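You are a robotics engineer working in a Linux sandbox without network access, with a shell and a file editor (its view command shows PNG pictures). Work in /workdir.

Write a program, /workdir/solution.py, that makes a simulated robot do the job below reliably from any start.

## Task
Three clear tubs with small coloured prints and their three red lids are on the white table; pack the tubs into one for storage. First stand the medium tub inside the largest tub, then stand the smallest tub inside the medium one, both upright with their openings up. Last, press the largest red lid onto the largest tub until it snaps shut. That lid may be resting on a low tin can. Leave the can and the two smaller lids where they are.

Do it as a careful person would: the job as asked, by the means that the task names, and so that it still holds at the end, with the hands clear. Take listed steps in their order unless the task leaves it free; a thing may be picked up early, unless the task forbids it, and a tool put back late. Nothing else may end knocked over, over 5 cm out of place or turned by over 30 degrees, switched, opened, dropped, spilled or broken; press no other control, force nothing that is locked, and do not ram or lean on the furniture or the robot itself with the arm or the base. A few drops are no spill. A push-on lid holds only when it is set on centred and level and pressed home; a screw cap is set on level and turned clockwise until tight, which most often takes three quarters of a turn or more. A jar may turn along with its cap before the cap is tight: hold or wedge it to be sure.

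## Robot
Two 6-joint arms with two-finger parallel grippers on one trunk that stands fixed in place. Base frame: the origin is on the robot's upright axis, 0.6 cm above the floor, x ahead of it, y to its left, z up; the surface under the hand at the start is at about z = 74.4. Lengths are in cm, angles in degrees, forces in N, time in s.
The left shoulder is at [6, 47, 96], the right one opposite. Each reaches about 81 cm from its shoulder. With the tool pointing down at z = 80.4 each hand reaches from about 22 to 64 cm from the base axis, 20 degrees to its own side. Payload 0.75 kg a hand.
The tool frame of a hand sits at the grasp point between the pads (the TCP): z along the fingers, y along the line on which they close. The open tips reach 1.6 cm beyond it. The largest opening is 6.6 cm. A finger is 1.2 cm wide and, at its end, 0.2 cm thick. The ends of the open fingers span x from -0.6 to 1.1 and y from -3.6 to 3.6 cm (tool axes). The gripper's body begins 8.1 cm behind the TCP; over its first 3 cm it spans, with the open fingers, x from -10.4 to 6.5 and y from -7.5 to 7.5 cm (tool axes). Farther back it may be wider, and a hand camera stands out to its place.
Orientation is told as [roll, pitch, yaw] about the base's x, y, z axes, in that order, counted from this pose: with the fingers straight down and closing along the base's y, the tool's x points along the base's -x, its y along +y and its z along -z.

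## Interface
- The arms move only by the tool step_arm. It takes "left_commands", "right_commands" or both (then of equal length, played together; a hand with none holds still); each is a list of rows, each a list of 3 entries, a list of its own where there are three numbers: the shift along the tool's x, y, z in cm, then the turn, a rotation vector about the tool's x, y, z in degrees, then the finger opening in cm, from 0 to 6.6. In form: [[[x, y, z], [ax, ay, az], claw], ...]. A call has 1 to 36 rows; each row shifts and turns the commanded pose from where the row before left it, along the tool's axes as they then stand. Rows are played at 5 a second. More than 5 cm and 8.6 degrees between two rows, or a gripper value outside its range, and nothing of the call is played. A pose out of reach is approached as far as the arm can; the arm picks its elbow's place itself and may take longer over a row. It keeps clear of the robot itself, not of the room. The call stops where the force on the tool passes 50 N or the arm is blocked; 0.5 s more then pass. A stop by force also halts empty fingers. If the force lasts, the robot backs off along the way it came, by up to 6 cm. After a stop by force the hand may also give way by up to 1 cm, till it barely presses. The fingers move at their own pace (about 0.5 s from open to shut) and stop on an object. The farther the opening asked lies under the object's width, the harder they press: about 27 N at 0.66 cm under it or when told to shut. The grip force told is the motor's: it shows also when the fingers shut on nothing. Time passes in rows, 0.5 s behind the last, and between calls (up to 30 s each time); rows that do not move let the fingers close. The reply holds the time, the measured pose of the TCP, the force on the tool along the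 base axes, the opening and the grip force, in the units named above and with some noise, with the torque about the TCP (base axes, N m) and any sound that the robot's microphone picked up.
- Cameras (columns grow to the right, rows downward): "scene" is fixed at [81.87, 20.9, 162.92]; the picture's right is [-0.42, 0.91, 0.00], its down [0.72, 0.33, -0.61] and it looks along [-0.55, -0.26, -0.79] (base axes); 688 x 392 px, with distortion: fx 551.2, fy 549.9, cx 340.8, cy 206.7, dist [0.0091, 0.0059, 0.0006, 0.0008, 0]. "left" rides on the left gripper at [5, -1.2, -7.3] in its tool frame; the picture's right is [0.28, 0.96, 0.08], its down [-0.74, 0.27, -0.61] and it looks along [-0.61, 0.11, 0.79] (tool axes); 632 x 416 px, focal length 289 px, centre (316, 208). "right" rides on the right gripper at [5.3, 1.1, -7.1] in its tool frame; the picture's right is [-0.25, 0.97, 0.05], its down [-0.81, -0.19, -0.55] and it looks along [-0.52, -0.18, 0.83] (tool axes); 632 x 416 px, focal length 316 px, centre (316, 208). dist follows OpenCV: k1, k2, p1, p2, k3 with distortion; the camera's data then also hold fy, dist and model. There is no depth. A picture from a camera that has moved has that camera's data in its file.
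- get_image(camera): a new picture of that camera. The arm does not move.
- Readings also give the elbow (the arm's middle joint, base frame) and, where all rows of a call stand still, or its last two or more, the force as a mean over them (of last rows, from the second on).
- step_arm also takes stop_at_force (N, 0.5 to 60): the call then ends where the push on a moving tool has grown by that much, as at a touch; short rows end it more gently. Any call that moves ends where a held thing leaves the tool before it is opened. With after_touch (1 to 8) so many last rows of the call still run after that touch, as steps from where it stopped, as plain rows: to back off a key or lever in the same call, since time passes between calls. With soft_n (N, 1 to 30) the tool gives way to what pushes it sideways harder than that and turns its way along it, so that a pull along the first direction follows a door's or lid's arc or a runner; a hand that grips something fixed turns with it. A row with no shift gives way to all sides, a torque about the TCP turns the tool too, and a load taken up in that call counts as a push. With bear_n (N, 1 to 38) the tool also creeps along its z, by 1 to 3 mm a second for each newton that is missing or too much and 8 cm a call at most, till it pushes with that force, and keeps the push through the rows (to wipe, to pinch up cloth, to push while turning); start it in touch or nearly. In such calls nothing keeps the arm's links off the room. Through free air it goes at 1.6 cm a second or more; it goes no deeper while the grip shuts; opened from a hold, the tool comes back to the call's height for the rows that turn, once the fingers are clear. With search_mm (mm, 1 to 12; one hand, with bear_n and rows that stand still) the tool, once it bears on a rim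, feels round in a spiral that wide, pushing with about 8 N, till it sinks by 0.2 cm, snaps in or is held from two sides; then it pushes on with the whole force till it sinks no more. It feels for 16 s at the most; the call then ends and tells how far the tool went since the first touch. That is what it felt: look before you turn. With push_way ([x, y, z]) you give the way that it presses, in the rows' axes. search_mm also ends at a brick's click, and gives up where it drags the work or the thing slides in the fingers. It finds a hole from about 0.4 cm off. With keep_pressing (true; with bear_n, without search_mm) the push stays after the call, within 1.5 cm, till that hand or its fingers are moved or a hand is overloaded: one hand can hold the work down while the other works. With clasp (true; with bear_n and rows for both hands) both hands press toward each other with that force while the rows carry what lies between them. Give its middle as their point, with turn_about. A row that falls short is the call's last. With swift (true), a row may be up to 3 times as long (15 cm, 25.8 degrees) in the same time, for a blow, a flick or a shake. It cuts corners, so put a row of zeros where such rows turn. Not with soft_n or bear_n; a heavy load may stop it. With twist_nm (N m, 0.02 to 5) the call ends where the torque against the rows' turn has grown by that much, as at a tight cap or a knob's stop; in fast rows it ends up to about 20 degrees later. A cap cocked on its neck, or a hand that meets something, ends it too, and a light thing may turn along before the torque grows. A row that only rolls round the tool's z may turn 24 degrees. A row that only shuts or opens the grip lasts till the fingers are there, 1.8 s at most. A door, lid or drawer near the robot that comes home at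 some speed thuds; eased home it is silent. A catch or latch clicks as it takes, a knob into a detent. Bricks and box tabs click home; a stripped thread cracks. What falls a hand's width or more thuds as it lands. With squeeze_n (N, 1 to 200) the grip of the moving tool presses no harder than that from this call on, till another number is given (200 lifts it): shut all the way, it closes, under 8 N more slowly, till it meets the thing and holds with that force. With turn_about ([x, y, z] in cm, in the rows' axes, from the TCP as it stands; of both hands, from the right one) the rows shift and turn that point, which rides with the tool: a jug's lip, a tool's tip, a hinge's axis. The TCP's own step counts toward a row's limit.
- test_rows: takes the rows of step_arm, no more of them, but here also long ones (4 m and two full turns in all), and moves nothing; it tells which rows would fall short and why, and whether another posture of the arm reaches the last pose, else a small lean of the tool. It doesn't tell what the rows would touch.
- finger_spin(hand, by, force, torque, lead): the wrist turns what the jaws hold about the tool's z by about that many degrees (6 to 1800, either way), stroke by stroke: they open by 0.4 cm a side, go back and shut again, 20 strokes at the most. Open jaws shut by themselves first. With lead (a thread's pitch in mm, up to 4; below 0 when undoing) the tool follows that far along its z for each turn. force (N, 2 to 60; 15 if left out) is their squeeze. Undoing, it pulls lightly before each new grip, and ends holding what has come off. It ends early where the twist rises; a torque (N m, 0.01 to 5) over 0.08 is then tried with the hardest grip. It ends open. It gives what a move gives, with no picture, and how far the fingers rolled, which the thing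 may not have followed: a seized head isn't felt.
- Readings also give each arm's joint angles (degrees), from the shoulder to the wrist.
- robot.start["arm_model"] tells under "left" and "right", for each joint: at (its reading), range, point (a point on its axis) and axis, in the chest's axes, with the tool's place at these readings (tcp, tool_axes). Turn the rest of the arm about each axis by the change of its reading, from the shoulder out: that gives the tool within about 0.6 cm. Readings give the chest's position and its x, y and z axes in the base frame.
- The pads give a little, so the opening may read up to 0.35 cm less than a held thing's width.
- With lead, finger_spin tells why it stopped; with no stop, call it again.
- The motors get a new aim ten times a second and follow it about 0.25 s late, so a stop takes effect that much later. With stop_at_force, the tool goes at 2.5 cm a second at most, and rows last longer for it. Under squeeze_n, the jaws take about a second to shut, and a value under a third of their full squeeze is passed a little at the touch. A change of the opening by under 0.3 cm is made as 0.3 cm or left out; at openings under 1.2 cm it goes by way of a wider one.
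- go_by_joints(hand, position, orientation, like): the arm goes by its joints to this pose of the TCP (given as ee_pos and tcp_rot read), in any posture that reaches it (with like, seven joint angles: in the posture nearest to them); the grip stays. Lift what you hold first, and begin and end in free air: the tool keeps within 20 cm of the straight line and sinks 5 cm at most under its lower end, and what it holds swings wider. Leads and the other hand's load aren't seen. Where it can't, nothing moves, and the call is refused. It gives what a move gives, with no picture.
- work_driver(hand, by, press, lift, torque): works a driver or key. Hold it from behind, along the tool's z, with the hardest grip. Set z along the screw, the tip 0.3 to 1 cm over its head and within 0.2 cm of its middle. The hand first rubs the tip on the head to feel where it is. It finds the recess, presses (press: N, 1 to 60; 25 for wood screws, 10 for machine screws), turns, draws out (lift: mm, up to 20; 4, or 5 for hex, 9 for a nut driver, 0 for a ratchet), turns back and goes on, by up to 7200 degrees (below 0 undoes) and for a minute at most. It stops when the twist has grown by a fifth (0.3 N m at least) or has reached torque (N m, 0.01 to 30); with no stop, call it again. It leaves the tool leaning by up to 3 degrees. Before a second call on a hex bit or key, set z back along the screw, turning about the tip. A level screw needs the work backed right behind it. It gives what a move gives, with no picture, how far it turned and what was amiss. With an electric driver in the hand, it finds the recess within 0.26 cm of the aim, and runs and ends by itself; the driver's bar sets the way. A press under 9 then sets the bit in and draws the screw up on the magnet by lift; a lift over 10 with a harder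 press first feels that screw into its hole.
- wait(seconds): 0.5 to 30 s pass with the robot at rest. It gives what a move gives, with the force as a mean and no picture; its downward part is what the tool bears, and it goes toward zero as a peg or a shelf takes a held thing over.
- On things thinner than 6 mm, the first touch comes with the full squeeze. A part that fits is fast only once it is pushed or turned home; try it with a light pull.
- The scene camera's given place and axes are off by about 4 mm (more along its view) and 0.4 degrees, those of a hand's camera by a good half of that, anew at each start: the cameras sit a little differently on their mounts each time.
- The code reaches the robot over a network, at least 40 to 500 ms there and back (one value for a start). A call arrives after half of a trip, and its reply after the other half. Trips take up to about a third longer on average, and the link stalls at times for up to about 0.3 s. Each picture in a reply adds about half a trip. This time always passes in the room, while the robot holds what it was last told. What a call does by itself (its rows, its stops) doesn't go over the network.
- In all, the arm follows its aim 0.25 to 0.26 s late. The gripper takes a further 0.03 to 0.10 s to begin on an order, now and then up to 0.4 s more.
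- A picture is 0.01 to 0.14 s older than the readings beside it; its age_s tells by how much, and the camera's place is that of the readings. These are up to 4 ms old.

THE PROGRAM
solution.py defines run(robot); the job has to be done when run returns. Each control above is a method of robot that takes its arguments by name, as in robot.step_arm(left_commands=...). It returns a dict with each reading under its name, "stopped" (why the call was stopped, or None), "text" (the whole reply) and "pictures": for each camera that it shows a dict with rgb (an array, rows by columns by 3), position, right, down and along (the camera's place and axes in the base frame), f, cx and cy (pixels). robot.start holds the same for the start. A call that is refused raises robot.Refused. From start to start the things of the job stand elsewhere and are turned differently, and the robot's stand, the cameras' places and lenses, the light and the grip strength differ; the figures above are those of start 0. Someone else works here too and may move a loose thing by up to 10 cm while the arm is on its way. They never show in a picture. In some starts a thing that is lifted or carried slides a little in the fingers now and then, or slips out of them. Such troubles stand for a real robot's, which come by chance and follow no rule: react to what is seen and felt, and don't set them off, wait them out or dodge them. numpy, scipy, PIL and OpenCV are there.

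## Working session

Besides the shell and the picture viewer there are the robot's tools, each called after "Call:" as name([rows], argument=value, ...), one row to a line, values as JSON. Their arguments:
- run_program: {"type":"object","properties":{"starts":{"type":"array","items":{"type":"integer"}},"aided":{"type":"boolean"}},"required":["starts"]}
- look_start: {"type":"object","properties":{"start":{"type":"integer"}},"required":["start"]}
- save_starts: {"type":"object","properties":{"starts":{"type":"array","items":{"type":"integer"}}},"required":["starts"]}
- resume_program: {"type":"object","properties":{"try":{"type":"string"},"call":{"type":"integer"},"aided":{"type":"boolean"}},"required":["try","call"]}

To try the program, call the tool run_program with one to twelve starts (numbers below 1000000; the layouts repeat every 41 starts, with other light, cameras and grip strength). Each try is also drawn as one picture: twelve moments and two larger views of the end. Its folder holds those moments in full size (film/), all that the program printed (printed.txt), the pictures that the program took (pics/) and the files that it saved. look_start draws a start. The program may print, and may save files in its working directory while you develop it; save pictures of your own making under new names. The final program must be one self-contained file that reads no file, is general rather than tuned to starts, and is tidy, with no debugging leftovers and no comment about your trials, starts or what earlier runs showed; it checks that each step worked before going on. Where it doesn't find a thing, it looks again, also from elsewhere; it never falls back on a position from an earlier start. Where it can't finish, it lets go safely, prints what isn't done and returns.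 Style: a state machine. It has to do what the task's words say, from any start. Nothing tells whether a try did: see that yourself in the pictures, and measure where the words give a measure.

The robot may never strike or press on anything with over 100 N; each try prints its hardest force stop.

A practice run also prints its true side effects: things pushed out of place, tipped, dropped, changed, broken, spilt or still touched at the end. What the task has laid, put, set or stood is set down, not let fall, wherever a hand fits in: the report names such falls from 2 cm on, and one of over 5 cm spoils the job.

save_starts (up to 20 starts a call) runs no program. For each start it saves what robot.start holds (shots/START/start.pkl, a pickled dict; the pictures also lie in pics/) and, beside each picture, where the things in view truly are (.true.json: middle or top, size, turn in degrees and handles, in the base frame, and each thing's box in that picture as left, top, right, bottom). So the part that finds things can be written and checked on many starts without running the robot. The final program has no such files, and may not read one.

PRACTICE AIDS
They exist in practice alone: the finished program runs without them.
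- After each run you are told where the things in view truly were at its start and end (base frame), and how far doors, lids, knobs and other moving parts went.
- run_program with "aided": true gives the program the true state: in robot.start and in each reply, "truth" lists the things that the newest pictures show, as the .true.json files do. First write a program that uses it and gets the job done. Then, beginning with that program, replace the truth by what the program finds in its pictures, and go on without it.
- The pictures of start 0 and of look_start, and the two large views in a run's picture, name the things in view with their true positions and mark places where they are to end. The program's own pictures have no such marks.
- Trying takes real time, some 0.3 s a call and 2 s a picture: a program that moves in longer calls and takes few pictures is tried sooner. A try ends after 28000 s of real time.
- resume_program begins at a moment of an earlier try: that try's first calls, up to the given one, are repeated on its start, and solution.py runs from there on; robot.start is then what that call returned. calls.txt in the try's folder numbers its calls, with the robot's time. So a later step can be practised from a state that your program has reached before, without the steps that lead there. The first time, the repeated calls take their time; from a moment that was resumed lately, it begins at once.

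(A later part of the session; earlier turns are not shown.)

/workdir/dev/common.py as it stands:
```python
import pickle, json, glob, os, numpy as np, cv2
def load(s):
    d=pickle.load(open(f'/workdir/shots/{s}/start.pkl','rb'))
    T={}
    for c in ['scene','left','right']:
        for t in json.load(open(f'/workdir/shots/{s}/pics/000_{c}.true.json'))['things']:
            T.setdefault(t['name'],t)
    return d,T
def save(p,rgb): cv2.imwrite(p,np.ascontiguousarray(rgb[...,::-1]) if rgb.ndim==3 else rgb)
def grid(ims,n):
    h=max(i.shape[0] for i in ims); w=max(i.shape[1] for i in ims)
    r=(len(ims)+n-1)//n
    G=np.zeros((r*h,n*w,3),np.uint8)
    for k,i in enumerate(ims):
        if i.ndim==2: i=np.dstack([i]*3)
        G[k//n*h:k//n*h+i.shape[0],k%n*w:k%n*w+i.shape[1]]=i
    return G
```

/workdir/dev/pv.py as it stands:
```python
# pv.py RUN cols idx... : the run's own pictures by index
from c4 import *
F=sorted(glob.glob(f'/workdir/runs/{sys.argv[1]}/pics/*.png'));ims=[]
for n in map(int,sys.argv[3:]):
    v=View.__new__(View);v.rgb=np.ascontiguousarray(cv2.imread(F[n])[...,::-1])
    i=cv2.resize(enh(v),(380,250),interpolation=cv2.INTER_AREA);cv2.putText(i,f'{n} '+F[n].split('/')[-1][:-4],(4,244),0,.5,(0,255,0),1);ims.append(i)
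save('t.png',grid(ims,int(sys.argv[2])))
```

Call:
run_program(starts=[3000,3001,3002,3003,3004,3005,3006,3007,3008,3009,3010,3011])

```text
start 3000: the program ran to its end; ended at 234 s after 154 calls; force stops 0; side effects: none; picture: runs/056_start3000/film.png
truly, at the start (base frame, cm): medium printed tub middle [18.6, -109.4, 78.6], turned -149.0 degrees; tub large top [47.5, -84.0, 76.1], turned 2.0 degrees; small printed tub middle [11.2, -92.6, 78.0], turned 59.0 degrees; tub medium top [18.6, -109.4, 76.1], turned -149.0 degrees; large printed tub middle [47.5, -84.0, 79.2], turned 2.0 degrees; washing-up liquid pump middle [43.5, -61.3, 93.7], slid to -0.0 (shut 0.0, open 1.3); washing-up liquid middle [43.2, -60.1, 83.2], turned 17.0 degrees
truly, at the end (base frame, cm): medium printed tub middle [47.7, -83.7, 78.9], turned -110.0 degrees; tub large top [47.3, -84.1, 76.1], turned 1.0 degrees; small printed tub middle [48.1, -83.5, 78.6], turned 94.0 degrees; tub medium top [47.7, -83.7, 76.4], turned -110.0 degrees; large printed tub middle [47.3, -84.1, 79.2], turned 1.0 degrees; washing-up liquid pump middle [43.5, -61.3, 93.7], slid to -0.0 (shut 0.0, open 1.3); washing-up liquid middle [43.2, -60.1, 83.2], turned 17.0 degrees; funnel middle [60.4, -55.6, 82.1], turned -122.0 degrees
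truly, parts that move: washing-up liquid pump slides from 0 (shut) to 13 (open) mm: -0 at the start, -0 to -0 on the way, -0 at the end
carry: the large tub has moved
The tubs are nested and the lid is snapped on.

start 3001: the program ran to its end; ended at 511 s after 336 calls; force stops 4, the hardest at 61 N; side effects: none; picture: runs/056_start3001/film.png
truly, at the start (base frame, cm): medium printed tub middle [34.6, -11.1, 78.6], turned -108.0 degrees; tub large top [34.6, 4.6, 76.1], turned -83.0 degrees; small printed tub middle [23.2, -11.9, 78.0], turned 95.0 degrees; tub medium top [34.6, -11.1, 76.1], turned -108.0 degrees; large printed tub middle [34.6, 4.6, 79.2], turned -83.0 degrees; large lid middle [47.9, 29.6, 79.7], turned -130.0 degrees; can of tuna middle [47.9, 29.6, 77.7], turned -130.0 degrees; small lid middle [52.0, -0.9, 76.2], turned -142.0 degrees; medium lid middle [54.7, -20.6, 76.2], turned -130.0 degrees
truly, at the end (base frame, cm): medium printed tub middle [33.8, 3.2, 78.9], turned -95.0 degrees; large printed tub middle [33.4, 3.5, 79.2], turned -85.0 degrees; porridge oats box middle [47.1, -57.0, 85.8], turned -71.0 degrees; washing-up liquid pump middle [56.5, -41.6, 93.7], slid to -0.0 (shut 0.0, open 1.3); kitchen scale tare button middle [25.8, 63.6, 77.7], slid to -0.0 (shut 0.0, open 0.2); washing-up liquid middle [57.3, -40.8, 83.1], turned -43.0 degrees; kitchen scale middle [34.4, 69.1, 76.7], turned -90.0 degrees; can of tuna middle [47.9, 29.6, 77.7], turned -130.0 degrees
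truly, parts that move: kitchen scale tare button slides from 0 (shut) to 2 (open) mm: -0 at the start, -0 to -0 on the way, -0 at the end; washing-up liquid pump slides from 0 (shut) to 13 (open) mm: -0 at the start, -0 to -0 on the way, -0 at the end
approach: the large lid lies otherwise than planned for
press: the lid does not snap
press: the lid does not snap
press: the lid does not snap
press: the lid does not snap
press: the lid does not snap
press: the lid does not snap
The tubs are nested and the lid is snapped on.

start 3002: the program ran to its end; ended at 411 s after 270 calls; force stops 0; side effects: none; picture: runs/056_start3002/film.png
truly, at the start (base frame, cm): medium printed tub middle [73.7, 46.6, 78.7], turned -44.0 degrees; tub large top [60.1, 58.2, 76.2], turned -56.0 degrees; small printed tub middle [65.7, 38.5, 78.1], turned 128.0 degrees; tub medium top [73.7, 46.6, 76.2], turned -44.0 degrees; large printed tub middle [60.1, 58.2, 79.3], turned -56.0 degrees; funnel middle [41.5, 73.9, 82.2], turned 83.0 degrees
truly, at the end (base frame, cm): medium printed tub middle [59.7, 58.5, 79.0], turned -67.0 degrees; small printed tub middle [60.2, 58.3, 78.7], turned 145.0 degrees; large printed tub middle [59.8, 58.4, 79.3], turned -56.0 degrees; funnel middle [41.5, 73.9, 82.2], turned 83.0 degrees; large lid middle [59.8, 58.4, 82.5], turned -92.0 degrees
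approach: the large lid lies otherwise than planned for
carry: the left arm stopped in row 7 (left hand): the held thing left the tool; the commanded pose is now the measured one
approach: the large lid lies otherwise than planned for
grasp: the fingers missed the rim of the large lid
approach: the large lid lies otherwise than planned for
grasp: the fingers do not get down over the large lid
grasp: the fingers do not get down over the large lid
grasp: the left arm stopped in row 5 (left hand): the held thing left the tool; the commanded pose is now the measured one
approach: the large lid lies otherwise than planned for
The tubs are nested and the lid is snapped on.

start 3003: the program ran to its end; ended at 241 s after 137 calls; force stops 0; side effects: none; picture: runs/056_start3003/film.png
truly, at the start (base frame, cm): medium printed tub middle [47.4, -16.1, 77.4], turned 112.0 degrees; tub large top [44.8, -2.1, 74.9], turned -22.0 degrees; small printed tub middle [24.3, 10.6, 76.8], turned -106.0 degrees; tub medium top [47.4, -16.1, 74.9], turned 112.0 degrees; large printed tub middle [44.8, -2.1, 78.0], turned -22.0 degrees; porridge oats box middle [62.1, -35.4, 85.0], turned 36.0 degrees; large lid middle [40.1, 18.7, 78.6], turned -88.0 degrees; medium lid middle [61.6, -15.4, 75.1], turned -73.0 degrees; can of tuna middle [40.1, 18.7, 76.5], turned -88.0 degrees; kitchen roll middle [73.7, -5.4, 86.1], turned -32.0 degrees; small lid middle [63.2, 2.6, 75.1], turned -37.0 degrees
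truly, at the end (base frame, cm): medium printed tub middle [44.6, -1.9, 77.7], turned 139.0 degrees; tub large top [44.4, -2.3, 74.9], turned -22.0 degrees; small printed tub middle [44.6, -1.2, 77.4], turned -147.0 degrees; large printed tub middle [44.4, -2.3, 78.0], turned -22.0 degrees; kitchen scale tare button middle [34.9, 58.3, 76.5], slid to -0.0 (shut 0.0, open 0.2); kitchen scale middle [41.6, 66.0, 75.5], turned -73.0 degrees; porridge oats box middle [62.1, -35.4, 85.0], turned 36.0 degrees; can of tuna middle [40.1, 18.7, 76.5], turned -88.0 degrees
truly, parts that move: kitchen scale tare button slides from 0 (shut) to 2 (open) mm: -0 at the start, -0 to -0 on the way, -0 at the end
approach: the medium tub is not seen where it was
The tubs are nested and the lid is snapped on.

start 3004: the program ran to its end; ended at 3245 s after 1317 calls; force stops 0; side effects: tub large/cap on the floor; tub large/cap was dropped, not set down; picture: runs/056_start3004/film.png
truly, at the start (base frame, cm): medium printed tub middle [49.1, -20.8, 77.1], turned 135.0 degrees; tub large top [43.4, -2.3, 74.6], turned -101.0 degrees; small printed tub middle [29.2, -18.4, 76.5], turned 155.0 degrees; tub medium top [49.1, -20.8, 74.6], turned 135.0 degrees; large printed tub middle [43.4, -2.3, 77.7], turned -101.0 degrees; large lid middle [57.1, 11.6, 78.3], turned -128.0 degrees; washing-up liquid pump middle [60.7, -42.1, 92.2], slid to -0.0 (shut 0.0, open 1.3); can of tuna middle [57.1, 11.6, 76.2], turned -128.0 degrees; small lid middle [60.8, -11.7, 74.8], turned -39.0 degrees; medium lid middle [61.6, -27.8, 74.8], turned -98.0 degrees; washing-up liquid middle [61.5, -41.1, 81.7], turned -40.0 degrees; kitchen roll middle [72.2,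 -17.1, 85.8], turned -74.0 degrees
truly, at the end (base frame, cm): medium printed tub middle [43.2, -2.7, 77.4], turned 151.0 degrees; tub large top [43.2, -2.2, 74.6], turned -100.0 degrees; small printed tub middle [43.7, -2.8, 77.1], turned 48.0 degrees; tub medium top [43.2, -2.7, 74.9], turned 151.0 degrees; large printed tub middle [43.2, -2.2, 77.7], turned -100.0 degrees; washing-up liquid pump middle [60.7, -42.1, 92.2], slid to -0.0 (shut 0.0, open 1.3); kitchen scale tare button middle [41.3, 56.5, 76.3], slid to -0.0 (shut 0.0, open 0.2); porridge oats box middle [53.4, -62.7, 85.9], turned -101.0 degrees; kitchen scale middle [50.5, 61.0, 75.2], turned -97.0 degrees; washing-up liquid middle [61.5, -41.1, 81.7], turned -40.0 degrees
truly, parts that move: washing-up liquid pump slides from 0 (shut) to 13 (open) mm: -0 at the start, -0 to -0 on the way, -0 at the end; kitchen scale tare button slides from 0 (shut) to 2 (open) mm: -0 at the start, -0 to -0 on the way, -0 at the end; microwave door turns from 0 (shut) to 100 (open) degrees: 0 at the start, 0 to 0 on the way, 0 at the end
carry: the left arm stopped in row 25 (left hand): the held thing left the tool; the commanded pose is now the measured one
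approach: the large lid lies otherwise than planned for
carry: the left arm stopped in row 36 (left hand): the held thing left the tool; the commanded pose is now the measured one
plan: no hand can bring the large lid to the large tub
search: the large lid is nowhere to be seen
search: the large lid is nowhere to be seen
plan: no hand can bring the large lid to the large tub
search: the large lid is nowhere to be seen
plan: no hand can bring the large lid to the large tub
search: the large lid is nowhere to be seen
plan: no hand can bring the large lid to the large tub
search: the large lid is nowhere to be seen
plan: no hand can bring the large lid to the large tub
search: the large lid is nowhere to be seen
plan: no hand can bring the large lid to the large tub
search: the large lid is nowhere to be seen
plan: no hand can bring the large lid to the large tub
search: the large lid is nowhere to be seen
search: the large lid is nowhere to be seen
plan: no hand can bring the large lid to the large tub
search: the large lid is nowhere to be seen
plan: no hand can bring the large lid to the large tub
search: the large lid is nowhere to be seen
plan: no hand can bring the large lid to the large tub
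search: the large lid is nowhere to be seen
search: the large lid is nowhere to be seen
plan: no hand can bring the large lid to the large tub
search: the large lid is nowhere to be seen
search: the large lid is nowhere to be seen
plan: no hand can bring the large lid to the large tub
Not done: the large lid is not snapped on

start 3005: the program ran to its end; ended at 248 s after 151 calls; force stops 0; side effects: none; picture: runs/056_start3005/film.png
truly, at the start (base frame, cm): medium printed tub middle [54.7, -23.2, 77.9], turned -121.0 degrees; tub large top [61.1, 13.5, 75.4], turned 61.0 degrees; small printed tub middle [39.8, 5.0, 77.3], turned 44.0 degrees; tub medium top [54.7, -23.2, 75.4], turned -121.0 degrees; large printed tub middle [61.1, 13.5, 78.5], turned 61.0 degrees; large lid middle [39.1, 25.1, 79.1], turned -98.0 degrees; can of tuna middle [39.1, 25.1, 77.0], turned -98.0 degrees; porridge oats box middle [64.2, -55.0, 85.4], turned -76.0 degrees
truly, at the end (base frame, cm): medium printed tub middle [61.6, 13.9, 78.2], turned -66.0 degrees; tub large top [61.3, 13.9, 75.4], turned 61.0 degrees; small printed tub middle [61.3, 13.4, 77.9], turned 109.0 degrees; tub medium top [61.6, 13.9, 75.7], turned -66.0 degrees; large printed tub middle [61.3, 13.9, 78.5], turned 61.0 degrees; kitchen scale middle [28.6, 63.8, 76.0], turned -110.0 degrees; can of tuna middle [39.1, 25.1, 77.0], turned -98.0 degrees; porridge oats box middle [64.2, -55.0, 85.4], turned -76.0 degrees
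approach: the large lid lies otherwise than planned for
The tubs are nested and the lid is snapped on.

start 3006: the program ran to its end; ended at 218 s after 120 calls; force stops 0; side effects: none; picture: runs/056_start3006/film.png
truly, at the start (base frame, cm): medium printed tub middle [51.4, -27.2, 77.6], turned -34.0 degrees; tub large top [43.8, -8.7, 75.1], turned -109.0 degrees; small printed tub middle [30.1, -23.9, 77.0], turned -104.0 degrees; tub medium top [51.4, -27.2, 75.1], turned -34.0 degrees; large printed tub middle [43.8, -8.7, 78.2], turned -109.0 degrees; large lid middle [38.5, 28.2, 78.8], turned -91.0 degrees; can of tuna middle [38.5, 28.2, 76.7], turned -91.0 degrees
truly, at the end (base frame, cm): medium printed tub middle [44.0, -9.1, 77.9], turned -4.0 degrees; small printed tub middle [44.6, -9.2, 77.6], turned 168.0 degrees; large printed tub middle [43.7, -8.7, 78.2], turned -106.0 degrees; porridge oats box middle [52.1, -51.6, 85.0], turned -18.0 degrees; can of tuna middle [38.6, 28.2, 76.7], turned -91.0 degrees; kitchen scale middle [30.4, 71.4, 75.7], turned -86.0 degrees
truly, parts that move: washing-up liquid pump slides from 0 (shut) to 13 (open) mm: -0 at the start, -0 to -0 on the way, -0 at the end; kitchen scale tare button slides from 0 (shut) to 2 (open) mm: -0 at the start, -0 to -0 on the way, -0 at the end
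The tubs are nested and the lid is snapped on.

start 3007: the program ran to its end; ended at 299 s after 183 calls; force stops 0; side effects: none; picture: runs/056_start3007/film.png
truly, at the start (base frame, cm): medium printed tub middle [62.6, -29.1, 77.5], turned -152.0 degrees; small printed tub middle [39.3, -1.0, 76.9], turned -31.0 degrees; tub medium top [62.6, -29.1, 75.0], turned -152.0 degrees; large printed tub middle [54.4, -6.6, 78.1], turned -62.0 degrees; porridge oats box middle [49.9, -67.4, 84.7], turned -93.0 degrees; large lid middle [52.4, 14.9, 78.7], turned -50.0 degrees; can of tuna middle [52.4, 14.9, 76.6], turned -50.0 degrees; funnel middle [68.5, 18.4, 81.0], turned 75.0 degrees; microwave door middle [44.9, -114.3, 105.8], turned to 0.0 degrees (shut 0.0, open 100.0)
truly, at the end (base frame, cm): medium printed tub middle [54.3, -7.0, 77.8], turned -130.0 degrees; tub large top [54.4, -6.7, 75.0], turned -63.0 degrees; small printed tub middle [55.0, -6.9, 77.5], turned -38.0 degrees; tub medium top [54.3, -7.0, 75.3], turned -130.0 degrees; large printed tub middle [54.4, -6.7, 78.1], turned -63.0 degrees; porridge oats box middle [49.9, -67.4, 84.7], turned -93.0 degrees; washing-up liquid pump middle [65.4, -46.9, 92.6], slid to -0.0 (shut 0.0, open 1.3); kitchen scale middle [46.4, 60.3, 75.6], turned -91.0 degrees; washing-up liquid middle [66.1, -45.9, 82.1], turned -36.0 degrees
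truly, parts that move: microwave door turns from 0 (shut) to 100 (open) degrees: 0 at the start, 0 to 0 on the way, 0 at the end; washing-up liquid pump slides from 0 (shut) to 13 (open) mm: -0 at the start, -0 to -0 on the way, -0 at the end; kitchen scale tare button slides from 0 (shut) to 2 (open) mm: -0 at the start, -0 to -0 on the way, -0 at the end
put_down: the left arm stopped in row 12 (left hand): the held thing left the tool; the commanded pose is now the measured one
approach: the large lid lies otherwise than planned for
grasp: the right arm stopped in row 5 (right hand): the held thing left the tool; the commanded pose is now the measured one
approach: the large lid lies otherwise than planned for
The tubs are nested and the lid is snapped on.

start 3008: the program ran to its end; ended at 184 s after 121 calls; force stops 0; side effects: none; picture: runs/056_start3008/film.png
truly, at the start (base frame, cm): medium printed tub middle [45.0, -8.8, 77.6], turned -51.0 degrees; tub large top [48.4, 9.1, 75.1], turned 77.0 degrees; small printed tub middle [22.9, 9.2, 77.0], turned -104.0 degrees; tub medium top [45.0, -8.8, 75.1], turned -51.0 degrees; large printed tub middle [48.4, 9.1, 78.2], turned 77.0 degrees; large lid middle [38.2, 31.9, 78.8], turned -119.0 degrees; can of tuna middle [38.2, 31.9, 76.7], turned -119.0 degrees; kitchen roll middle [65.8, 30.8, 86.3], turned -89.0 degrees
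truly, at the end (base frame, cm): medium printed tub middle [48.5, 9.1, 77.9], turned -9.0 degrees; tub large top [48.2, 9.4, 75.1], turned 77.0 degrees; small printed tub middle [48.8, 8.5, 77.6], turned -20.0 degrees; large printed tub middle [48.2, 9.4, 78.2], turned 77.0 degrees; can of tuna middle [38.2, 31.9, 76.7], turned -119.0 degrees; kitchen scale middle [25.8, 63.2, 75.7], turned -140.0 degrees; kitchen roll middle [65.8, 30.8, 86.3], turned -89.0 degrees
The tubs are nested and the lid is snapped on.

start 3009: the program ran to its end; ended at 271 s after 144 calls; force stops 0; side effects: none; picture: runs/056_start3009/film.png
truly, at the start (base frame, cm): medium printed tub middle [66.3, -26.2, 78.5], turned -31.0 degrees; tub large top [62.1, -9.7, 76.0], turned 31.0 degrees; small printed tub middle [43.8, -5.6, 77.9], turned -74.0 degrees; tub medium top [66.3, -26.2, 76.0], turned -31.0 degrees; large printed tub middle [62.1, -9.7, 79.1], turned 31.0 degrees; large lid middle [56.0, 12.0, 79.7], turned -103.0 degrees; can of tuna middle [56.0, 12.0, 77.6], turned -103.0 degrees
truly, at the end (base frame, cm): medium printed tub middle [62.0, -9.3, 78.8], turned 19.0 degrees; tub large top [62.0, -9.7, 76.0], turned 30.0 degrees; small printed tub middle [61.7, -8.6, 78.5], turned -123.0 degrees; tub medium top [62.0, -9.3, 76.3], turned 19.0 degrees; large printed tub middle [62.0, -9.7, 79.1], turned 30.0 degrees; kitchen scale middle [47.7, 51.6, 76.6], turned -111.0 degrees
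truly, parts that move: kitchen scale tare button slides from 0 (shut) to 2 (open) mm: -0 at the start, -0 to -0 on the way, -0 at the end
The tubs are nested and the lid is snapped on.

start 3010: the program ran to its end; ended at 233 s after 157 calls; force stops 1, the hardest at 56 N; side effects: none; picture: runs/056_start3010/film.png
truly, at the start (base frame, cm): medium printed tub middle [52.4, -25.3, 77.5], turned -154.0 degrees; tub large top [64.7, 11.7, 75.0], turned 157.0 degrees; small printed tub middle [54.1, 1.0, 76.9], turned 52.0 degrees; tub medium top [52.4, -25.3, 75.0], turned -154.0 degrees; large printed tub middle [64.7, 11.7, 78.1], turned 157.0 degrees; large lid middle [54.2, 25.9, 78.6], turned -91.0 degrees; can of tuna middle [54.2, 25.9, 76.6], turned -91.0 degrees; washing-up liquid pump middle [66.1, 35.6, 92.6], slid to -0.0 (shut 0.0, open 1.3)
truly, at the end (base frame, cm): medium printed tub middle [64.9, 12.4, 77.8], turned 49.0 degrees; large printed tub middle [64.4, 12.1, 78.1], turned 158.0 degrees; porridge oats box middle [47.4, -61.4, 85.1], turned -17.0 degrees; kitchen scale middle [45.8, 61.9, 75.6], turned -132.0 degrees; washing-up liquid pump middle [66.1, 35.6, 92.6], slid to -0.0 (shut 0.0, open 1.3); can of tuna middle [54.2, 25.9, 76.6], turned -91.0 degrees
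truly, parts that move: washing-up liquid pump slides from 0 (shut) to 13 (open) mm: -0 at the start, -0 to -0 on the way, -0 at the end; kitchen scale tare button slides from 0 (shut) to 2 (open) mm: -0 at the start, -0 to -0 on the way, -0 at the end
approach: the medium tub is not seen where it was
The tubs are nested and the lid is snapped on.

start 3011: the program ran to its end; ended at 167 s after 118 calls; force stops 0; side effects: none; picture: runs/056_start3011/film.png
truly, at the start (base frame, cm): medium printed tub middle [48.4, -21.4, 78.3], turned -52.0 degrees; tub large top [47.5, 5.8, 75.8], turned -76.0 degrees; small printed tub middle [26.3, 0.3, 77.7], turned 38.0 degrees; tub medium top [48.4, -21.4, 75.8], turned -52.0 degrees; large printed tub middle [47.5, 5.8, 78.9], turned -76.0 degrees; large lid middle [40.0, 31.6, 79.5], turned -141.0 degrees; can of tuna middle [40.0, 31.6, 77.4], turned -141.0 degrees; funnel middle [71.4, 9.2, 81.8], turned -38.0 degrees
truly, at the end (base frame, cm): medium printed tub middle [47.3, 5.4, 78.6], turned 22.0 degrees; small printed tub middle [46.9, 4.9, 78.3], turned 134.0 degrees; large printed tub middle [47.1, 5.8, 78.9], turned -76.0 degrees; can of tuna middle [40.1, 31.6, 77.4], turned -141.0 degrees; porridge oats box middle [58.8, -48.3, 85.8], turned 77.0 degrees; kitchen scale middle [28.8, 71.1, 76.4], turned -72.0 degrees
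truly, parts that move: washing-up liquid pump slides from 0 (shut) to 13 (open) mm: -0 at the start, -0 to -0 on the way, -0 at the end
The tubs are nested and the lid is snapped on.
```

```bash
cd /workdir/dev; python3 - <<'E'
import glob,json,numpy as np
F=sorted(glob.glob('/workdir/runs/056_start3004/pics/*.png'))
for n,f in list(enumerate(F))[28:62]:
    try: j=json.load(open(f[:-4]+'.json'));print(n,f.split('/')[-1][:-4],np.round(j['position']).tolist(),end='; ')
    except Exception as e: print(n,f.split('/')[-1][:-4],end='; ')
E
```

```text
28 082_right [42.0, -0.0, 90.0]; 29 086_right [43.0, -0.0, 98.0]; 30 092_left [46.0, -2.0, 102.0]; 31 094_left [49.0, -1.0, 96.0]; 32 096_left [48.0, -2.0, 95.0]; 33 098_left [42.0, -5.0, 96.0]; 34 1001_right [11.0, -66.0, 115.0]; 35 1003_right [14.0, -84.0, 115.0]; 36 1005_right [21.0, -60.0, 115.0]; 37 1007_right [33.0, -73.0, 115.0]; 38 1009_right [25.0, -49.0, 115.0]; 39 1011_right [23.0, -37.0, 115.0]; 40 1013_right [43.0, -52.0, 115.0]; 41 1015_right [14.0, -30.0, 115.0]; 42 1017_right [39.0, -30.0, 115.0]; 43 1020_left [22.0, 15.0, 115.0]; 44 1023_right [23.0, -14.0, 115.0]; 45 1026_left [13.0, 30.0, 115.0]; 46 1028_left [22.0, 38.0, 115.0]; 47 102_left [57.0, 15.0, 100.0]; 48 1030_left [38.0, 30.0, 115.0]; 49 1032_left [25.0, 49.0, 115.0]; 50 1034_scene [66.0, 51.0, 141.0]; 51 1036_left [25.0, 49.0, 115.0]; 52 1038_left [20.0, 59.0, 115.0]; 53 1040_left [22.0, 38.0, 115.0]; 54 1042_left [43.0, 51.0, 115.0]; 55 1044_left [11.0, 66.0, 116.0]; 56 1046_left [13.0, 30.0, 115.0]; 57 1048_left [34.0, 72.0, 115.0]; 58 104_left [57.0, 16.0, 95.0]; 59 1050_left [38.0, 30.0, 115.0]; 60 1053_right [23.0, -14.0, 115.0]; 61 1056_left [-0.0, 66.0, 115.0]; 
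```

```bash
cd /workdir/dev; sed -i "s|F=sorted(glob.glob(f'/workdir/runs/{sys.argv\[1\]}/pics/\*.png'))|F=sorted(glob.glob(f'/workdir/runs/{sys.argv[1]}/pics/*.png'),key=lambda f:int(f.split('/')[-1].split('_')[0]))|" pv.py; python3 - <<'E'
import glob,json,numpy as np
F=sorted(glob.glob('/workdir/runs/056_start3004/pics/*.png'),key=lambda f:int(f.split('/')[-1].split('_')[0]))
for n,f in list(enumerate(F))[33:54]:
    j=json.load(open(f[:-4]+'.json'));print(n,f.split('/')[-1][:-4],np.round(j['position']).astype(int).tolist(),end='; ')
E
python3 pv.py 056_start3004 4 37 38 39 43 44 46 47 48 49 50 51 52; sed -n '/def route/,/^    def [a-qs-z]/p' ../src/p5_plan.py | grep -v trace; sed -n '/def transfers/,/def relays/p' ../src/p5_plan.py | grep -v trace
```

```text
33 098_left [42, -5, 96]; 34 102_left [57, 15, 100]; 35 104_left [57, 16, 95]; 36 107_left [57, 18, 92]; 37 113_left [57, 16, 96]; 38 118_scene [66, 51, 141]; 39 121_left [46, -2, 102]; 40 124_left [49, -2, 96]; 41 126_left [48, -2, 95]; 42 128_left [42, -5, 96]; 43 131_left [37, 27, 99]; 44 134_left [46, -2, 102]; 45 136_left [48, -2, 96]; 46 139_left [48, -2, 95]; 47 141_left [41, -5, 96]; 48 143_left [35, 27, 96]; 49 146_left [33, 24, 91]; 50 148_left [32, 22, 87]; 51 153_left [32, 22, 94]; 52 158_scene [66, 51, 141]; 53 160_left [14, 30, 115];     def route(self, hand, start, end, load=SPREAD):
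        """Stations that lead from start to end: directly, or by a swing that is higher or nearer to the shoulder."""
        routes = [[end]]
        for rise, out in lattice((0, 5, 10, 16, 22), (0, 1, 22, 30, 38, 46, 54)):
            legs = np.array([start, start, end, end])
            legs[:, 2] = max(start[2], end[2]) + rise
            legs[1:3, 1] = (start[1], end[1])[out] if out < 2 else out
            legs[:, 1] = np.minimum(legs[:, 1], np.sqrt(max(58 ** 2 - legs[0, 2] ** 2, 1)))
            routes += [[*legs[1:3], end], [*legs, end]]

        def dearness(stations):
            path = sweep([start, *stations])
            cost = self.cost(hand, path[1:], load)
            return cost.max() + 0.1 * cost.sum() + 0.02 * len(path)

        return min(routes, key=dearness)


    def transfers(self, kind, source, goal, onto_tub):
        """Ways to pinch a thing at the source and set it down at the goal, the best first."""
        options = []
        for hand in self.hands:
            if max(apart(hand.shoulder, disc.centre) for disc in (source, goal)) > 76:
                continue
            for lean, side in lattice(self.LEANS, (1, -1)):
                hold = Hold.at(hand, lean, side * kind.radius, kind.bite)
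                load, handled = hold.balls(kind), (kind, LARGE)
                pick, place = hold.pose(source, self.YAWS), hold.pose(goal, self.YAWS)
                above = place.moved(self.hover(kind, goal))
                picking = np.maximum(
                    self.pose_cost(hand, [pick.moved(self.lift(kind, source))], load, (kind,)),
                    self.pose_cost(hand, [pick, hold.viewing(pick, STANDOFF)], SPREAD, self.around(source)))
                placing = np.maximum(
                    self.pose_cost(hand, [place, above, hold.aside(above, peek(kind) * onto_tub),
                                          hold.slanted(place, SLANT * (kind is LID and onto_tub))], load, handled),
                    self.pose_cost(hand, [hold.viewing(place, STANDOFF * onto_tub)], SPREAD, handled))
                swivel = abs(hand.station_of(pick)[:, None, 5] - hand.station_of(place)[:, 5])
                in_view = hand.share_in_view(hold.disc, kind.radius + 0.3)
                blindness = shortfall(in_view, 0.85, 0.2 if kind is LID else 0.4)
                total = picking[:, None] + placing + swivel / 600 + blindness + (lean / (20 if lean > 0 else 32)) ** 2
                i, j = np.unravel_index(total.argmin(), total.shape)
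                options.append(Transfer(total[i, j], hold, self.YAWS[i], self.YAWS[j], source, goal))
        return sorted((o for o in options if np.isfinite(o.cost)), key=lambda o: o.cost)

    def around(self, disc):
        """The things that lie in, on or around the one at this disc."""
        return [kind for kind, other in self.places.items() if apart(other.centre, disc.centre) < LARGE.radius]

    def relays(self, kind, source, goal, taken):
```

View /workdir/dev/t.png

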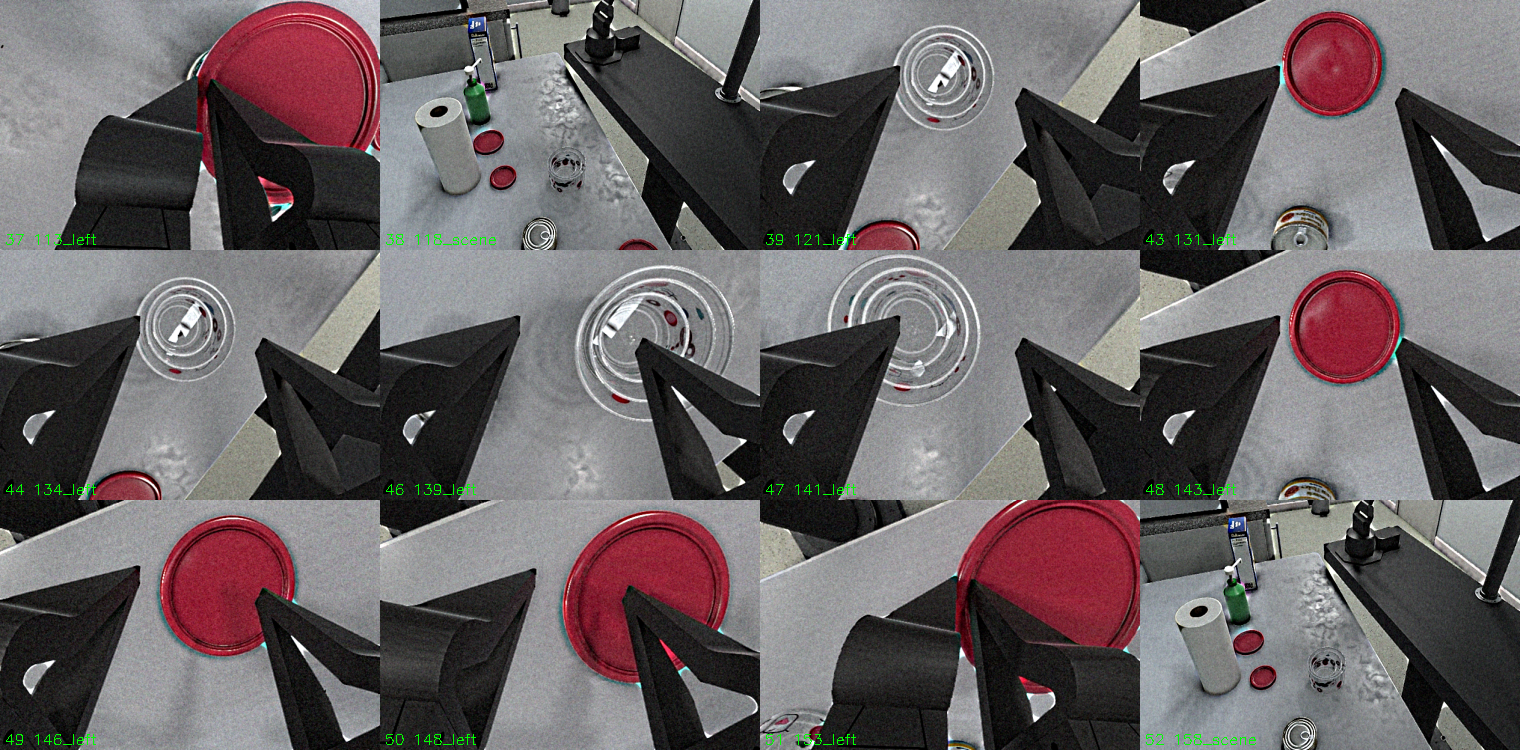

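```bash
cd /workdir; for f in runs/04[19]_*/trace.txt runs/05[234]_*/trace.txt runs/038_*/trace.txt; do grep -A1 "STATE carry" $f | grep "route" | awk -v f=$(basename $(dirname $f)) '{print f,$2}'; done | awk '{n++; if($2>1){d++; s=s" "$1}} END{print n,d,s}'; sed -n '/    def cost/,/    def route/p' src/p5_plan.py | grep -v trace; sed -n '/def travel/,/def reach_out/p' src/p6_job.py; sed -n '/^class Room/,$p' src/p3*.py src/p2*.py | grep "def \|\"\"\"" | head -24
```

```text
198 57  041_start142 041_start142 041_start144 041_start144 041_start144 041_start145 041_start146 041_start147 041_start148 041_start148 041_start148 041_start149 041_start149 041_start152 041_start152 041_start153 049_start1013 049_start1013 049_start1013 049_start128 049_start128 049_start128 049_start141 049_start162 049_start162 049_start165 049_start165 052_start1024 052_start1039 052_start1061 053_start1020 053_start145 053_start168 053_start169 053_start169 053_start200 053_start241 054_start173 054_start173 054_start173 054_start282 054_start323 054_start323 054_start323 054_start323 038_start128 038_start128 038_start132 038_start132 038_start132 038_start133 038_start134 038_start134 038_start138 038_start138 038_start140 038_start141
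    def cost(self, hand, stations, load=SPREAD, handled=()):
        """What speaks against each station; the handled things are meant to be close to the fingers."""
        joints = hand.joints_at(stations)
        margin = joint_margin(joints)
        points, radii = hand.balls_at(joints, load)
        cost = self.room.crowding(points, radii) + shortfall(margin, 20, 16) + np.where(margin < 3, np.inf, 0)
        spare = REACH - norm(stations[:, 1:3])
        headroom = (points[..., 2] - radii)[:, 3:len(HAND_BALLS)].min(1) - self.table
        cost += shortfall(spare, 3.5, 2.0) + shortfall(headroom, 2.5, 1.0)
        cost += np.where(np.minimum(spare, headroom) < 0.3, np.inf, 0)
        tool = slice(0, len(HAND_BALLS) + len(load))
        cost += shortfall((apart(points, hand.shoulder) - radii)[:, tool].min(1), 12, 2)
        for kind, disc in self.places.items():
            some = slice(3, len(HAND_BALLS)) if kind in handled else tool
            beside = np.maximum(apart(points[:, some], disc.centre) - kind.radius - 0.4, 0)
            above = np.maximum(points[:, some, 2] - disc.centre[2], 0)
            cost += shortfall((np.hypot(beside, above) - radii[some]).min(1), 2, 0.8)
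        return cost

    def pose_cost(self, hand, poses, load=SPREAD, handled=()):
        """For each yaw, the cost of the worst of these poses."""
        cost = np.max([self.cost(hand, hand.station_of(pose), load, handled) for pose in poses], 0)
        for other in self.shunned:
            alike = np.einsum("nij,ij->n", poses[0].axes, other.axes) > 2.3
            cost += 0.8 * alike * (apart(poses[0].place, other.place) < 12)
        return cost + 0.2 * (hand.station_of(poses[0])[:, 5] / 160) ** 2

    def transfers(self, kind, source, goal, onto_tub):
        """Ways to pinch a thing at the source and set it down at the goal, the best first."""
        options = []
        for hand in self.hands:
            if max(apart(hand.shoulder, disc.centre) for disc in (source, goal)) > 76:
                continue
            for lean, side in lattice(self.LEANS, (1, -1)):
                hold = Hold.at(hand, lean, side * kind.radius, kind.bite)
                load, handled = hold.balls(kind), (kind, LARGE)
                pick, place = hold.pose(source, self.YAWS), hold.pose(goal, self.YAWS)
                above = place.moved(self.hover(kind, goal))
                picking = np.maximum(
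                    self.pose_cost(hand, [pick.moved(self.lift(kind, source))], load, (kind,)),
                    self.pose_cost(hand, [pick, hold.viewing(pick, STANDOFF)], SPREAD, self.around(source)))
                placing = np.maximum(
                    self.pose_cost(hand, [place, above, hold.aside(above, peek(kind) * onto_tub),
                                          hold.slanted(place, SLANT * (kind is LID and onto_tub))], load, handled),
                    self.pose_cost(hand, [hold.viewing(place, STANDOFF * onto_tub)], SPREAD, handled))
                swivel = abs(hand.station_of(pick)[:, None, 5] - hand.station_of(place)[:, 5])
                in_view = hand.share_in_view(hold.disc, kind.radius + 0.3)
                blindness = shortfall(in_view, 0.85, 0.2 if kind is LID else 0.4)
                total = picking[:, None] + placing + swivel / 600 + blindness + (lean / (20 if lean > 0 else 32)) ** 2
                i, j = np.unravel_index(total.argmin(), total.shape)
                options.append(Transfer(total[i, j], hold, self.YAWS[i], self.YAWS[j], source, goal))
        return sorted((o for o in options if np.isfinite(o.cost)), key=lambda o: o.cost)

    def around(self, disc):
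        """The things that lie in, on or around the one at this disc."""
        return [kind for kind, other in self.places.items() if apart(other.centre, disc.centre) < LARGE.radius]

    def relays(self, kind, source, goal, taken):
        """Ways to a free spot on the table from which the goal can be served, costed for both legs."""
        spots = self.room.free_spots(kind.radius, taken)
        first, second = (min(self.hands, key=lambda h: apart(h.shoulder, disc.centre)) for disc in (source, goal))
        strain = np.maximum(abs(apart(spots, first.shoulder) - 42), abs(apart(spots, second.shoulder) - 42))
        strain += 3 * self.room.crowding(spots[:, None] + 10 * UP, 10)
        options = []
        for _ in range(min(4, len(spots))):
            spot = Disc(np.r_[spots[strain.argmin(), :2], self.table + kind.height])
            strain[apart(spots, spot.centre) < 7] += 99
            for onward in self.transfers(kind, spot, goal, True)[:1]:
                options += [o._replace(cost=o.cost + onward.cost + 3)
                            for o in self.transfers(kind, source, spot, False)]
        return options

    def pointings(self, disc):
        """Holds and yaws with which shut fingers point at a disc's centre, the best first."""
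        options = []
        for hand in self.hands:
            for lean in (0, 6, 12, 18, 24, 30, 36):
                hold = Hold.at(hand, lean, 0, 0)
                pose = hold.pose(disc, self.YAWS)
                cost = self.pose_cost(hand, [pose, hold.viewing(pose, STANDOFF)], SPREAD, self.around(disc))
                options.append((cost.min() + (lean / 24) ** 2, hold, self.YAWS[cost.argmin()]))
        return [option[1:] for option in sorted(options, key=lambda o: o[0]) if np.isfinite(option[0])]

    def route(self, hand, start, end, load=SPREAD):
    def travel(self, hand, station, load=SPREAD):
        route = self.planner.route(hand, hand.station, station, load)
        trace('  route', len(route), station)
        hand.follow(route)

    def park(self, but=None):
        for hand in self.hands:
            if hand is not but and stride(hand.station, PARKED) > 1:
                self.travel(hand, PARKED)

    def reach_out(self, hand, station):
    """What the arms have to keep clear of: the robot's own platform, and whatever stands tall on the table."""
    def __init__(self):
    def carve(self, view, ground):
        """Things stand on the table, so a column is empty from the lowest cell up that shows bare table."""
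    def measure(self, places):
        """Work out the distances to what is tall, which the things of the job are not."""
    def look_up(self, field, points):
    def to_platform(self, points):
    def crowding(self, points, radii):
        """A cost that grows as a set of balls (last axis) nears anything tall, unseen or of the robot."""
    def free_spots(self, radius, taken):
        """Places on the bare table with room for a thing of this radius."""
def shortfall(value, wanted, scale):
    """A cost of zero from the wanted value up, and of one at a scale below it."""
    """A picture with the camera that took it."""
    def __init__(self, picture, shift=0.0):
    def project(self, points):
    def rays(self, pixels):
    def hits(self, rays, disc):
        """Where rays meet the plane of a disc, counted from its centre."""
    def read(self, image, points):
    """A place at which a picture from afar suggests a thing."""
def sample(image, pixels):
    """Image values at fractional pixels; zero outside the picture."""
```

```bash
cd /workdir; sed -n '/^class Room/,/^def shortfall/p' src/p3*.py | grep -v trace; grep -n "    def balls" -A7 src/p5_plan.py | head -10; grep -n "^SPREAD" -A2 src/*.py | head -3; grep -n "^def sweep" -A7 src/*.py | cut -d- -f3-; grep -n "def balls_at" -A12 src/p4_arm.py | cut -d- -f2-
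```

```text
class Room:
    """What the arms have to keep clear of: the robot's own platform, and whatever stands tall on the table."""
    CELL = 1.5
    CORNER = np.array([-30.0, -141.0, TABLE])
    SHAPE = (92, 189, 32)
    PLATFORM = np.array([[-25.0, -61.0, 70.0], [17.5, 60.5, 83.5]])

    def __init__(self):
        self.cells = self.CORNER + self.CELL * np.moveaxis(np.indices(self.SHAPE), 0, -1)
        self.bare = np.zeros(self.SHAPE[:2], bool)
        self.covered = np.zeros(self.SHAPE[:2], bool)
        self.possible = self.cells[..., 2] <= TABLE + TALL
        self.to_solid = self.to_unseen = np.full(self.SHAPE, 99.0)

    def carve(self, view, ground):
        """Things stand on the table, so a column is empty from the lowest cell up that shows bare table."""
        outline, low, dark = (view.read(mask.astype(np.float32), self.cells) > 0.5 for mask in ground)
        empty = np.logical_or.accumulate(outline & low, axis=2)
        self.possible &= ~empty
        self.bare |= empty[..., 0]
        self.covered |= (outline & ~low & ~dark)[..., 0]

    def measure(self, places):
        """Work out the distances to what is tall, which the things of the job are not."""
        tall = self.possible & self.possible[..., 6:7]
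        for kind, disc in places.items():
            tall &= apart(self.cells, disc.centre) > kind.radius + 2
        self.to_solid, self.to_unseen = (
            ndi.distance_transform_edt(~cells, self.CELL) if cells.any() else np.full(self.SHAPE, 99.0)
            for cells in (tall & self.covered[..., None], tall))

    def look_up(self, field, points):
        index = np.moveaxis((points - self.CORNER) / self.CELL, -1, 0)
        return ndi.map_coordinates(field, index[:field.ndim], order=1, mode="nearest")

    def to_platform(self, points):
        return norm(points - np.clip(points, *self.PLATFORM))

    def crowding(self, points, radii):
        """A cost that grows as a set of balls (last axis) nears anything tall, unseen or of the robot."""
        solid, unseen, platform = ((distance - radii).min(-1) for distance in (
            self.look_up(self.to_solid, points), self.look_up(self.to_unseen, points), self.to_platform(points)))
        return (shortfall(solid, 8, 3) + 0.5 * np.minimum(shortfall(unseen, 3, 5), 1.5)
                + shortfall(platform, 4, 2) + np.where(platform < 0.5, np.inf, 0))

    def free_spots(self, radius, taken):
        """Places on the bare table with room for a thing of this radius."""
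        spots = self.cells[::2, ::2, 0].reshape(-1, 3)
        good = self.look_up(ndi.distance_transform_edt(self.bare, self.CELL), spots) > radius + 3
        for centre in taken:
            good &= apart(spots, centre) > radius + 11
        return spots[good]


def shortfall(value, wanted, scale):
81:    def balls(self, kind):
82-        size = max(kind.height / 2, 1.5)
83-        ring = self.disc.raised(-kind.height / 2).centre + spokes(6, self.disc.axis) * (kind.radius + 0.7 - size)
84-        return np.c_[ring, np.full(6, size)]
85-
86-
87-class Transfer(NamedTuple):
88-    """How a thing gets from where it lies to a goal."""
src/p5_plan.py:9:SPREAD = np.array([[0.3, 2, 0.3, 1.3], [0.3, -2, 0.3, 1.3], [0.3, 2.5, -3, 2.3], [0.3, -2.5, -3, 2.3]])  # open fingers
src/p5_plan.py-10-
src/p5_plan.py-11-
src/p4_arm.py:86:def sweep(stations, pace=1.0):
    """The stations of every row on the way through the given ones, the first included."""
    legs = [np.linspace(a, b, int(stride(a, b) / pace) + 2)[1:] for a, b in zip(stations, stations[1:])]
    return np.concatenate([[stations[0]], *legs])


class Link:
    """The robot, with its latest readings."""
66:    def balls_at(self, joints, load):
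        """Balls that cover the hand, its load (balls in tool axes) and the arm's links, for rows of joints."""
        pose, elbow, balls = self.pose_at(joints), self.elbow_at(joints), np.r_[HAND_BALLS, load]
        links = [elbow + (end - elbow) * share for end, shares in (
            (pose.backed(WRIST).place, np.arange(0, 1, 0.15)), (self.shoulder, (0.2, 0.4))) for share in shares]
        points = np.concatenate([pose.place[:, None] + balls[:, :3] @ pose.axes.swapaxes(1, 2), np.stack(links, 1)], 1)
        return points, np.r_[balls[:, 3], np.full(len(links), 3.5)]


def joint_margin(joints):
    return np.minimum(joints - JOINT_RANGE[0], JOINT_RANGE[1] - joints).min(-1)
```

```bash
cd /workdir; grep -l "transfers(" dev/*.py | grep -v final | head; ls shots | wc -l; sed -n '/def survey/,/def search/p' src/p6_job.py | grep -v trace | head -16; grep -n "def take_in" -A14 src/p6_job.py | cut -d- -f2- | grep -v trace; cat dev/ld.py | head -12
```

```text
dev/b6.py
dev/e2.py
dev/e4.py
121
    def survey(self):
        """Look at the whole table with the arms out of the way."""
        self.park()
        pictures = [self.link.picture("scene")] + [self.link.robot.start["pictures"]["scene"]] * (not self.leads)
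        self.leads = []
        for view in map(View, pictures):
            ground = find_ground(view)
            if ground:
                self.room.carve(view, ground)
            self.leads += [*tub_leads(view, ground), *lid_leads(view)]
        return self.plan if self.adopt_leads() else self.search

    def search(self):
import sys,glob,time
from common import *
np.set_printoptions(precision=2,suppress=True,linewidth=200)
VERB=[False]
def trace(*a,record=None):
    if VERB[0]: print(*[round(float(x),2) if isinstance(x,(float,np.floating)) else x for x in a])
for f in sorted(glob.glob('/workdir/src/p*.py')): exec(compile(open(f).read(),f,'exec'))
NAME={LARGE:'large printed tub',MEDIUM:'medium printed tub',SMALL:'small printed tub',LID:'large lid'}
LAY=pickle.load(open('/workdir/dev/lay.pkl','rb'))
def true_top(T,k):
    t=T[NAME[k]];return np.r_[t['centre'][:2],t['centre'][2]-t['size'][2]/2+k.height]
```

```bash
cd /workdir; cat dev/e4.py | cut -c1-260 | head -24; grep -n "^def " dev/common.py
```

```text
from ed import *
J='p6_job.py'
block('p1_base.py','\n    def after(self','\n\nclass Pose','')
sub('p4_arm.py',('[[-170, -70, 25, -110, 16, -172], [170, 68, 165, 110, 124, 172]])','[[-170, -70, -10, -110, 16, -169], [170, 67, 165, 110, 122, 169]])  # a little inside the stops\nREACH = 60.2  # of the wrist from the shoulder, with the elbow still slightly
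('if joint_margin(path[-1]) < 0:','if joint_margin(path[-1]) < -5:'),
('''    @staticmethod
    def joints_at''','''    def station_for(self, pose):
        """The station of a pose, the tool being tipped about its grasp point if the wrist cannot get so far."""
        wrist = pose.backed(WRIST).place
        for _ in range(20):
            wrist = self.shoulder + unit(wrist - self.shoulder) * min(norm(wrist - self.shoulder), REACH)
            wrist = pose.place + WRIST * unit(wrist - pose.place)
        if angle(pose.axes[:, 2], unit(pose.place - wrist)) > 12:
            raise Setback("a pose is out of reach")
        return self.station_of(Pose(pose.place, swing(pose.axes[:, 2], unit(pose.place - wrist)) @ pose.axes))

    @staticmethod
    def joints_at'''),
('self.follow([self.station_of(','self.follow([self.station_for('))
sub(J,('hand.station_of(','hand.station_for('))
P='p5_plan.py'
sub(P,('LEANS = (0, 10, -10, 18, -18, 25, -25, 31, -31, -37)','LEANS = (0, 10, -10, 18, -18, 25, -25, 31, -31, -37, -43, -49, -54, -59)'),
('''        tool = slice(0,''','''        spare = REACH - norm(stations[:, 1:3])
        headroom = (points[..., 2] - radii)[:, 3:len(HAND_BALLS)].min(1) - self.table
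2:def load(s):
9:def save(p,rgb): cv2.imwrite(p,np.ascontiguousarray(rgb[...,::-1]) if rgb.ndim==3 else rgb)
10:def grid(ims,n):
```

```bash
cd /workdir; cat dev/b6.py | cut -c1-240 | head -24; sed -n 2,8p dev/common.py | cut -c1-200
```

```text
from ld import *
SH={'left':np.array([6,47,96.]),'right':np.array([6,-47,96.])}
def true_clear(T,points,radii):
    best=(99,'')
    for n,t in T.items():
        if t['size'][2]<8: continue
        c=np.array(t['centre']);h=np.array(t['size'])/2;q=(points-c)@turn('zy',t['yaw'],0)
        if 'box' in n: d=norm(np.maximum(abs(q)-h,0))
        elif 'funnel' in n: d=np.min([np.hypot(np.maximum(norm(q[...,:2])-r,0),np.maximum(q[...,2]+h[2]-z,0)) for r,z in ((6.7,1),(4,4),(1,12.5))],0)
        elif 'liquid' in n: d=np.hypot(np.maximum(norm(q[...,:2])-6,0),np.maximum(q[...,2]+h[2]-19,0))
        else: d=np.hypot(np.maximum(norm(q[...,:2])-h[0],0),np.maximum(q[...,2]-h[2],0))
        best=min(best,((d-radii).min(),n.split()[-1]))
    return best
if __name__=='__main__':
  ims=[];LE=pickle.load(open('leads.pkl','rb'))
  for s in eval(sys.argv[1]):
    d,_=load(s);T=LAY[s%41];v=View(d['pictures']['scene']);t0=time.time();g=find_ground(v);room=Room()
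    if g is None: print(s,'no ground')
    else: room.carve(v,g)
    im=np.clip(v.rgb*190./np.percentile(v.rgb,90),0,255)
    if g: im[g.low&g.outline]*=[.7,1,.7];im[~g.low&~g.dark]*=[1,.6,1]
    ims.append(cv2.resize(im.astype(np.uint8),None,fx=.5,fy=.5,interpolation=cv2.INTER_AREA))
    hands=[Arm(SH[h]) for h in SH]
    for h,n in zip(hands,SH): h.side=n
def load(s):
    d=pickle.load(open(f'/workdir/shots/{s}/start.pkl','rb'))
    T={}
    for c in ['scene','left','right']:
        for t in json.load(open(f'/workdir/shots/{s}/pics/000_{c}.true.json'))['things']:
            T.setdefault(t['name'],t)
    return d,T
```

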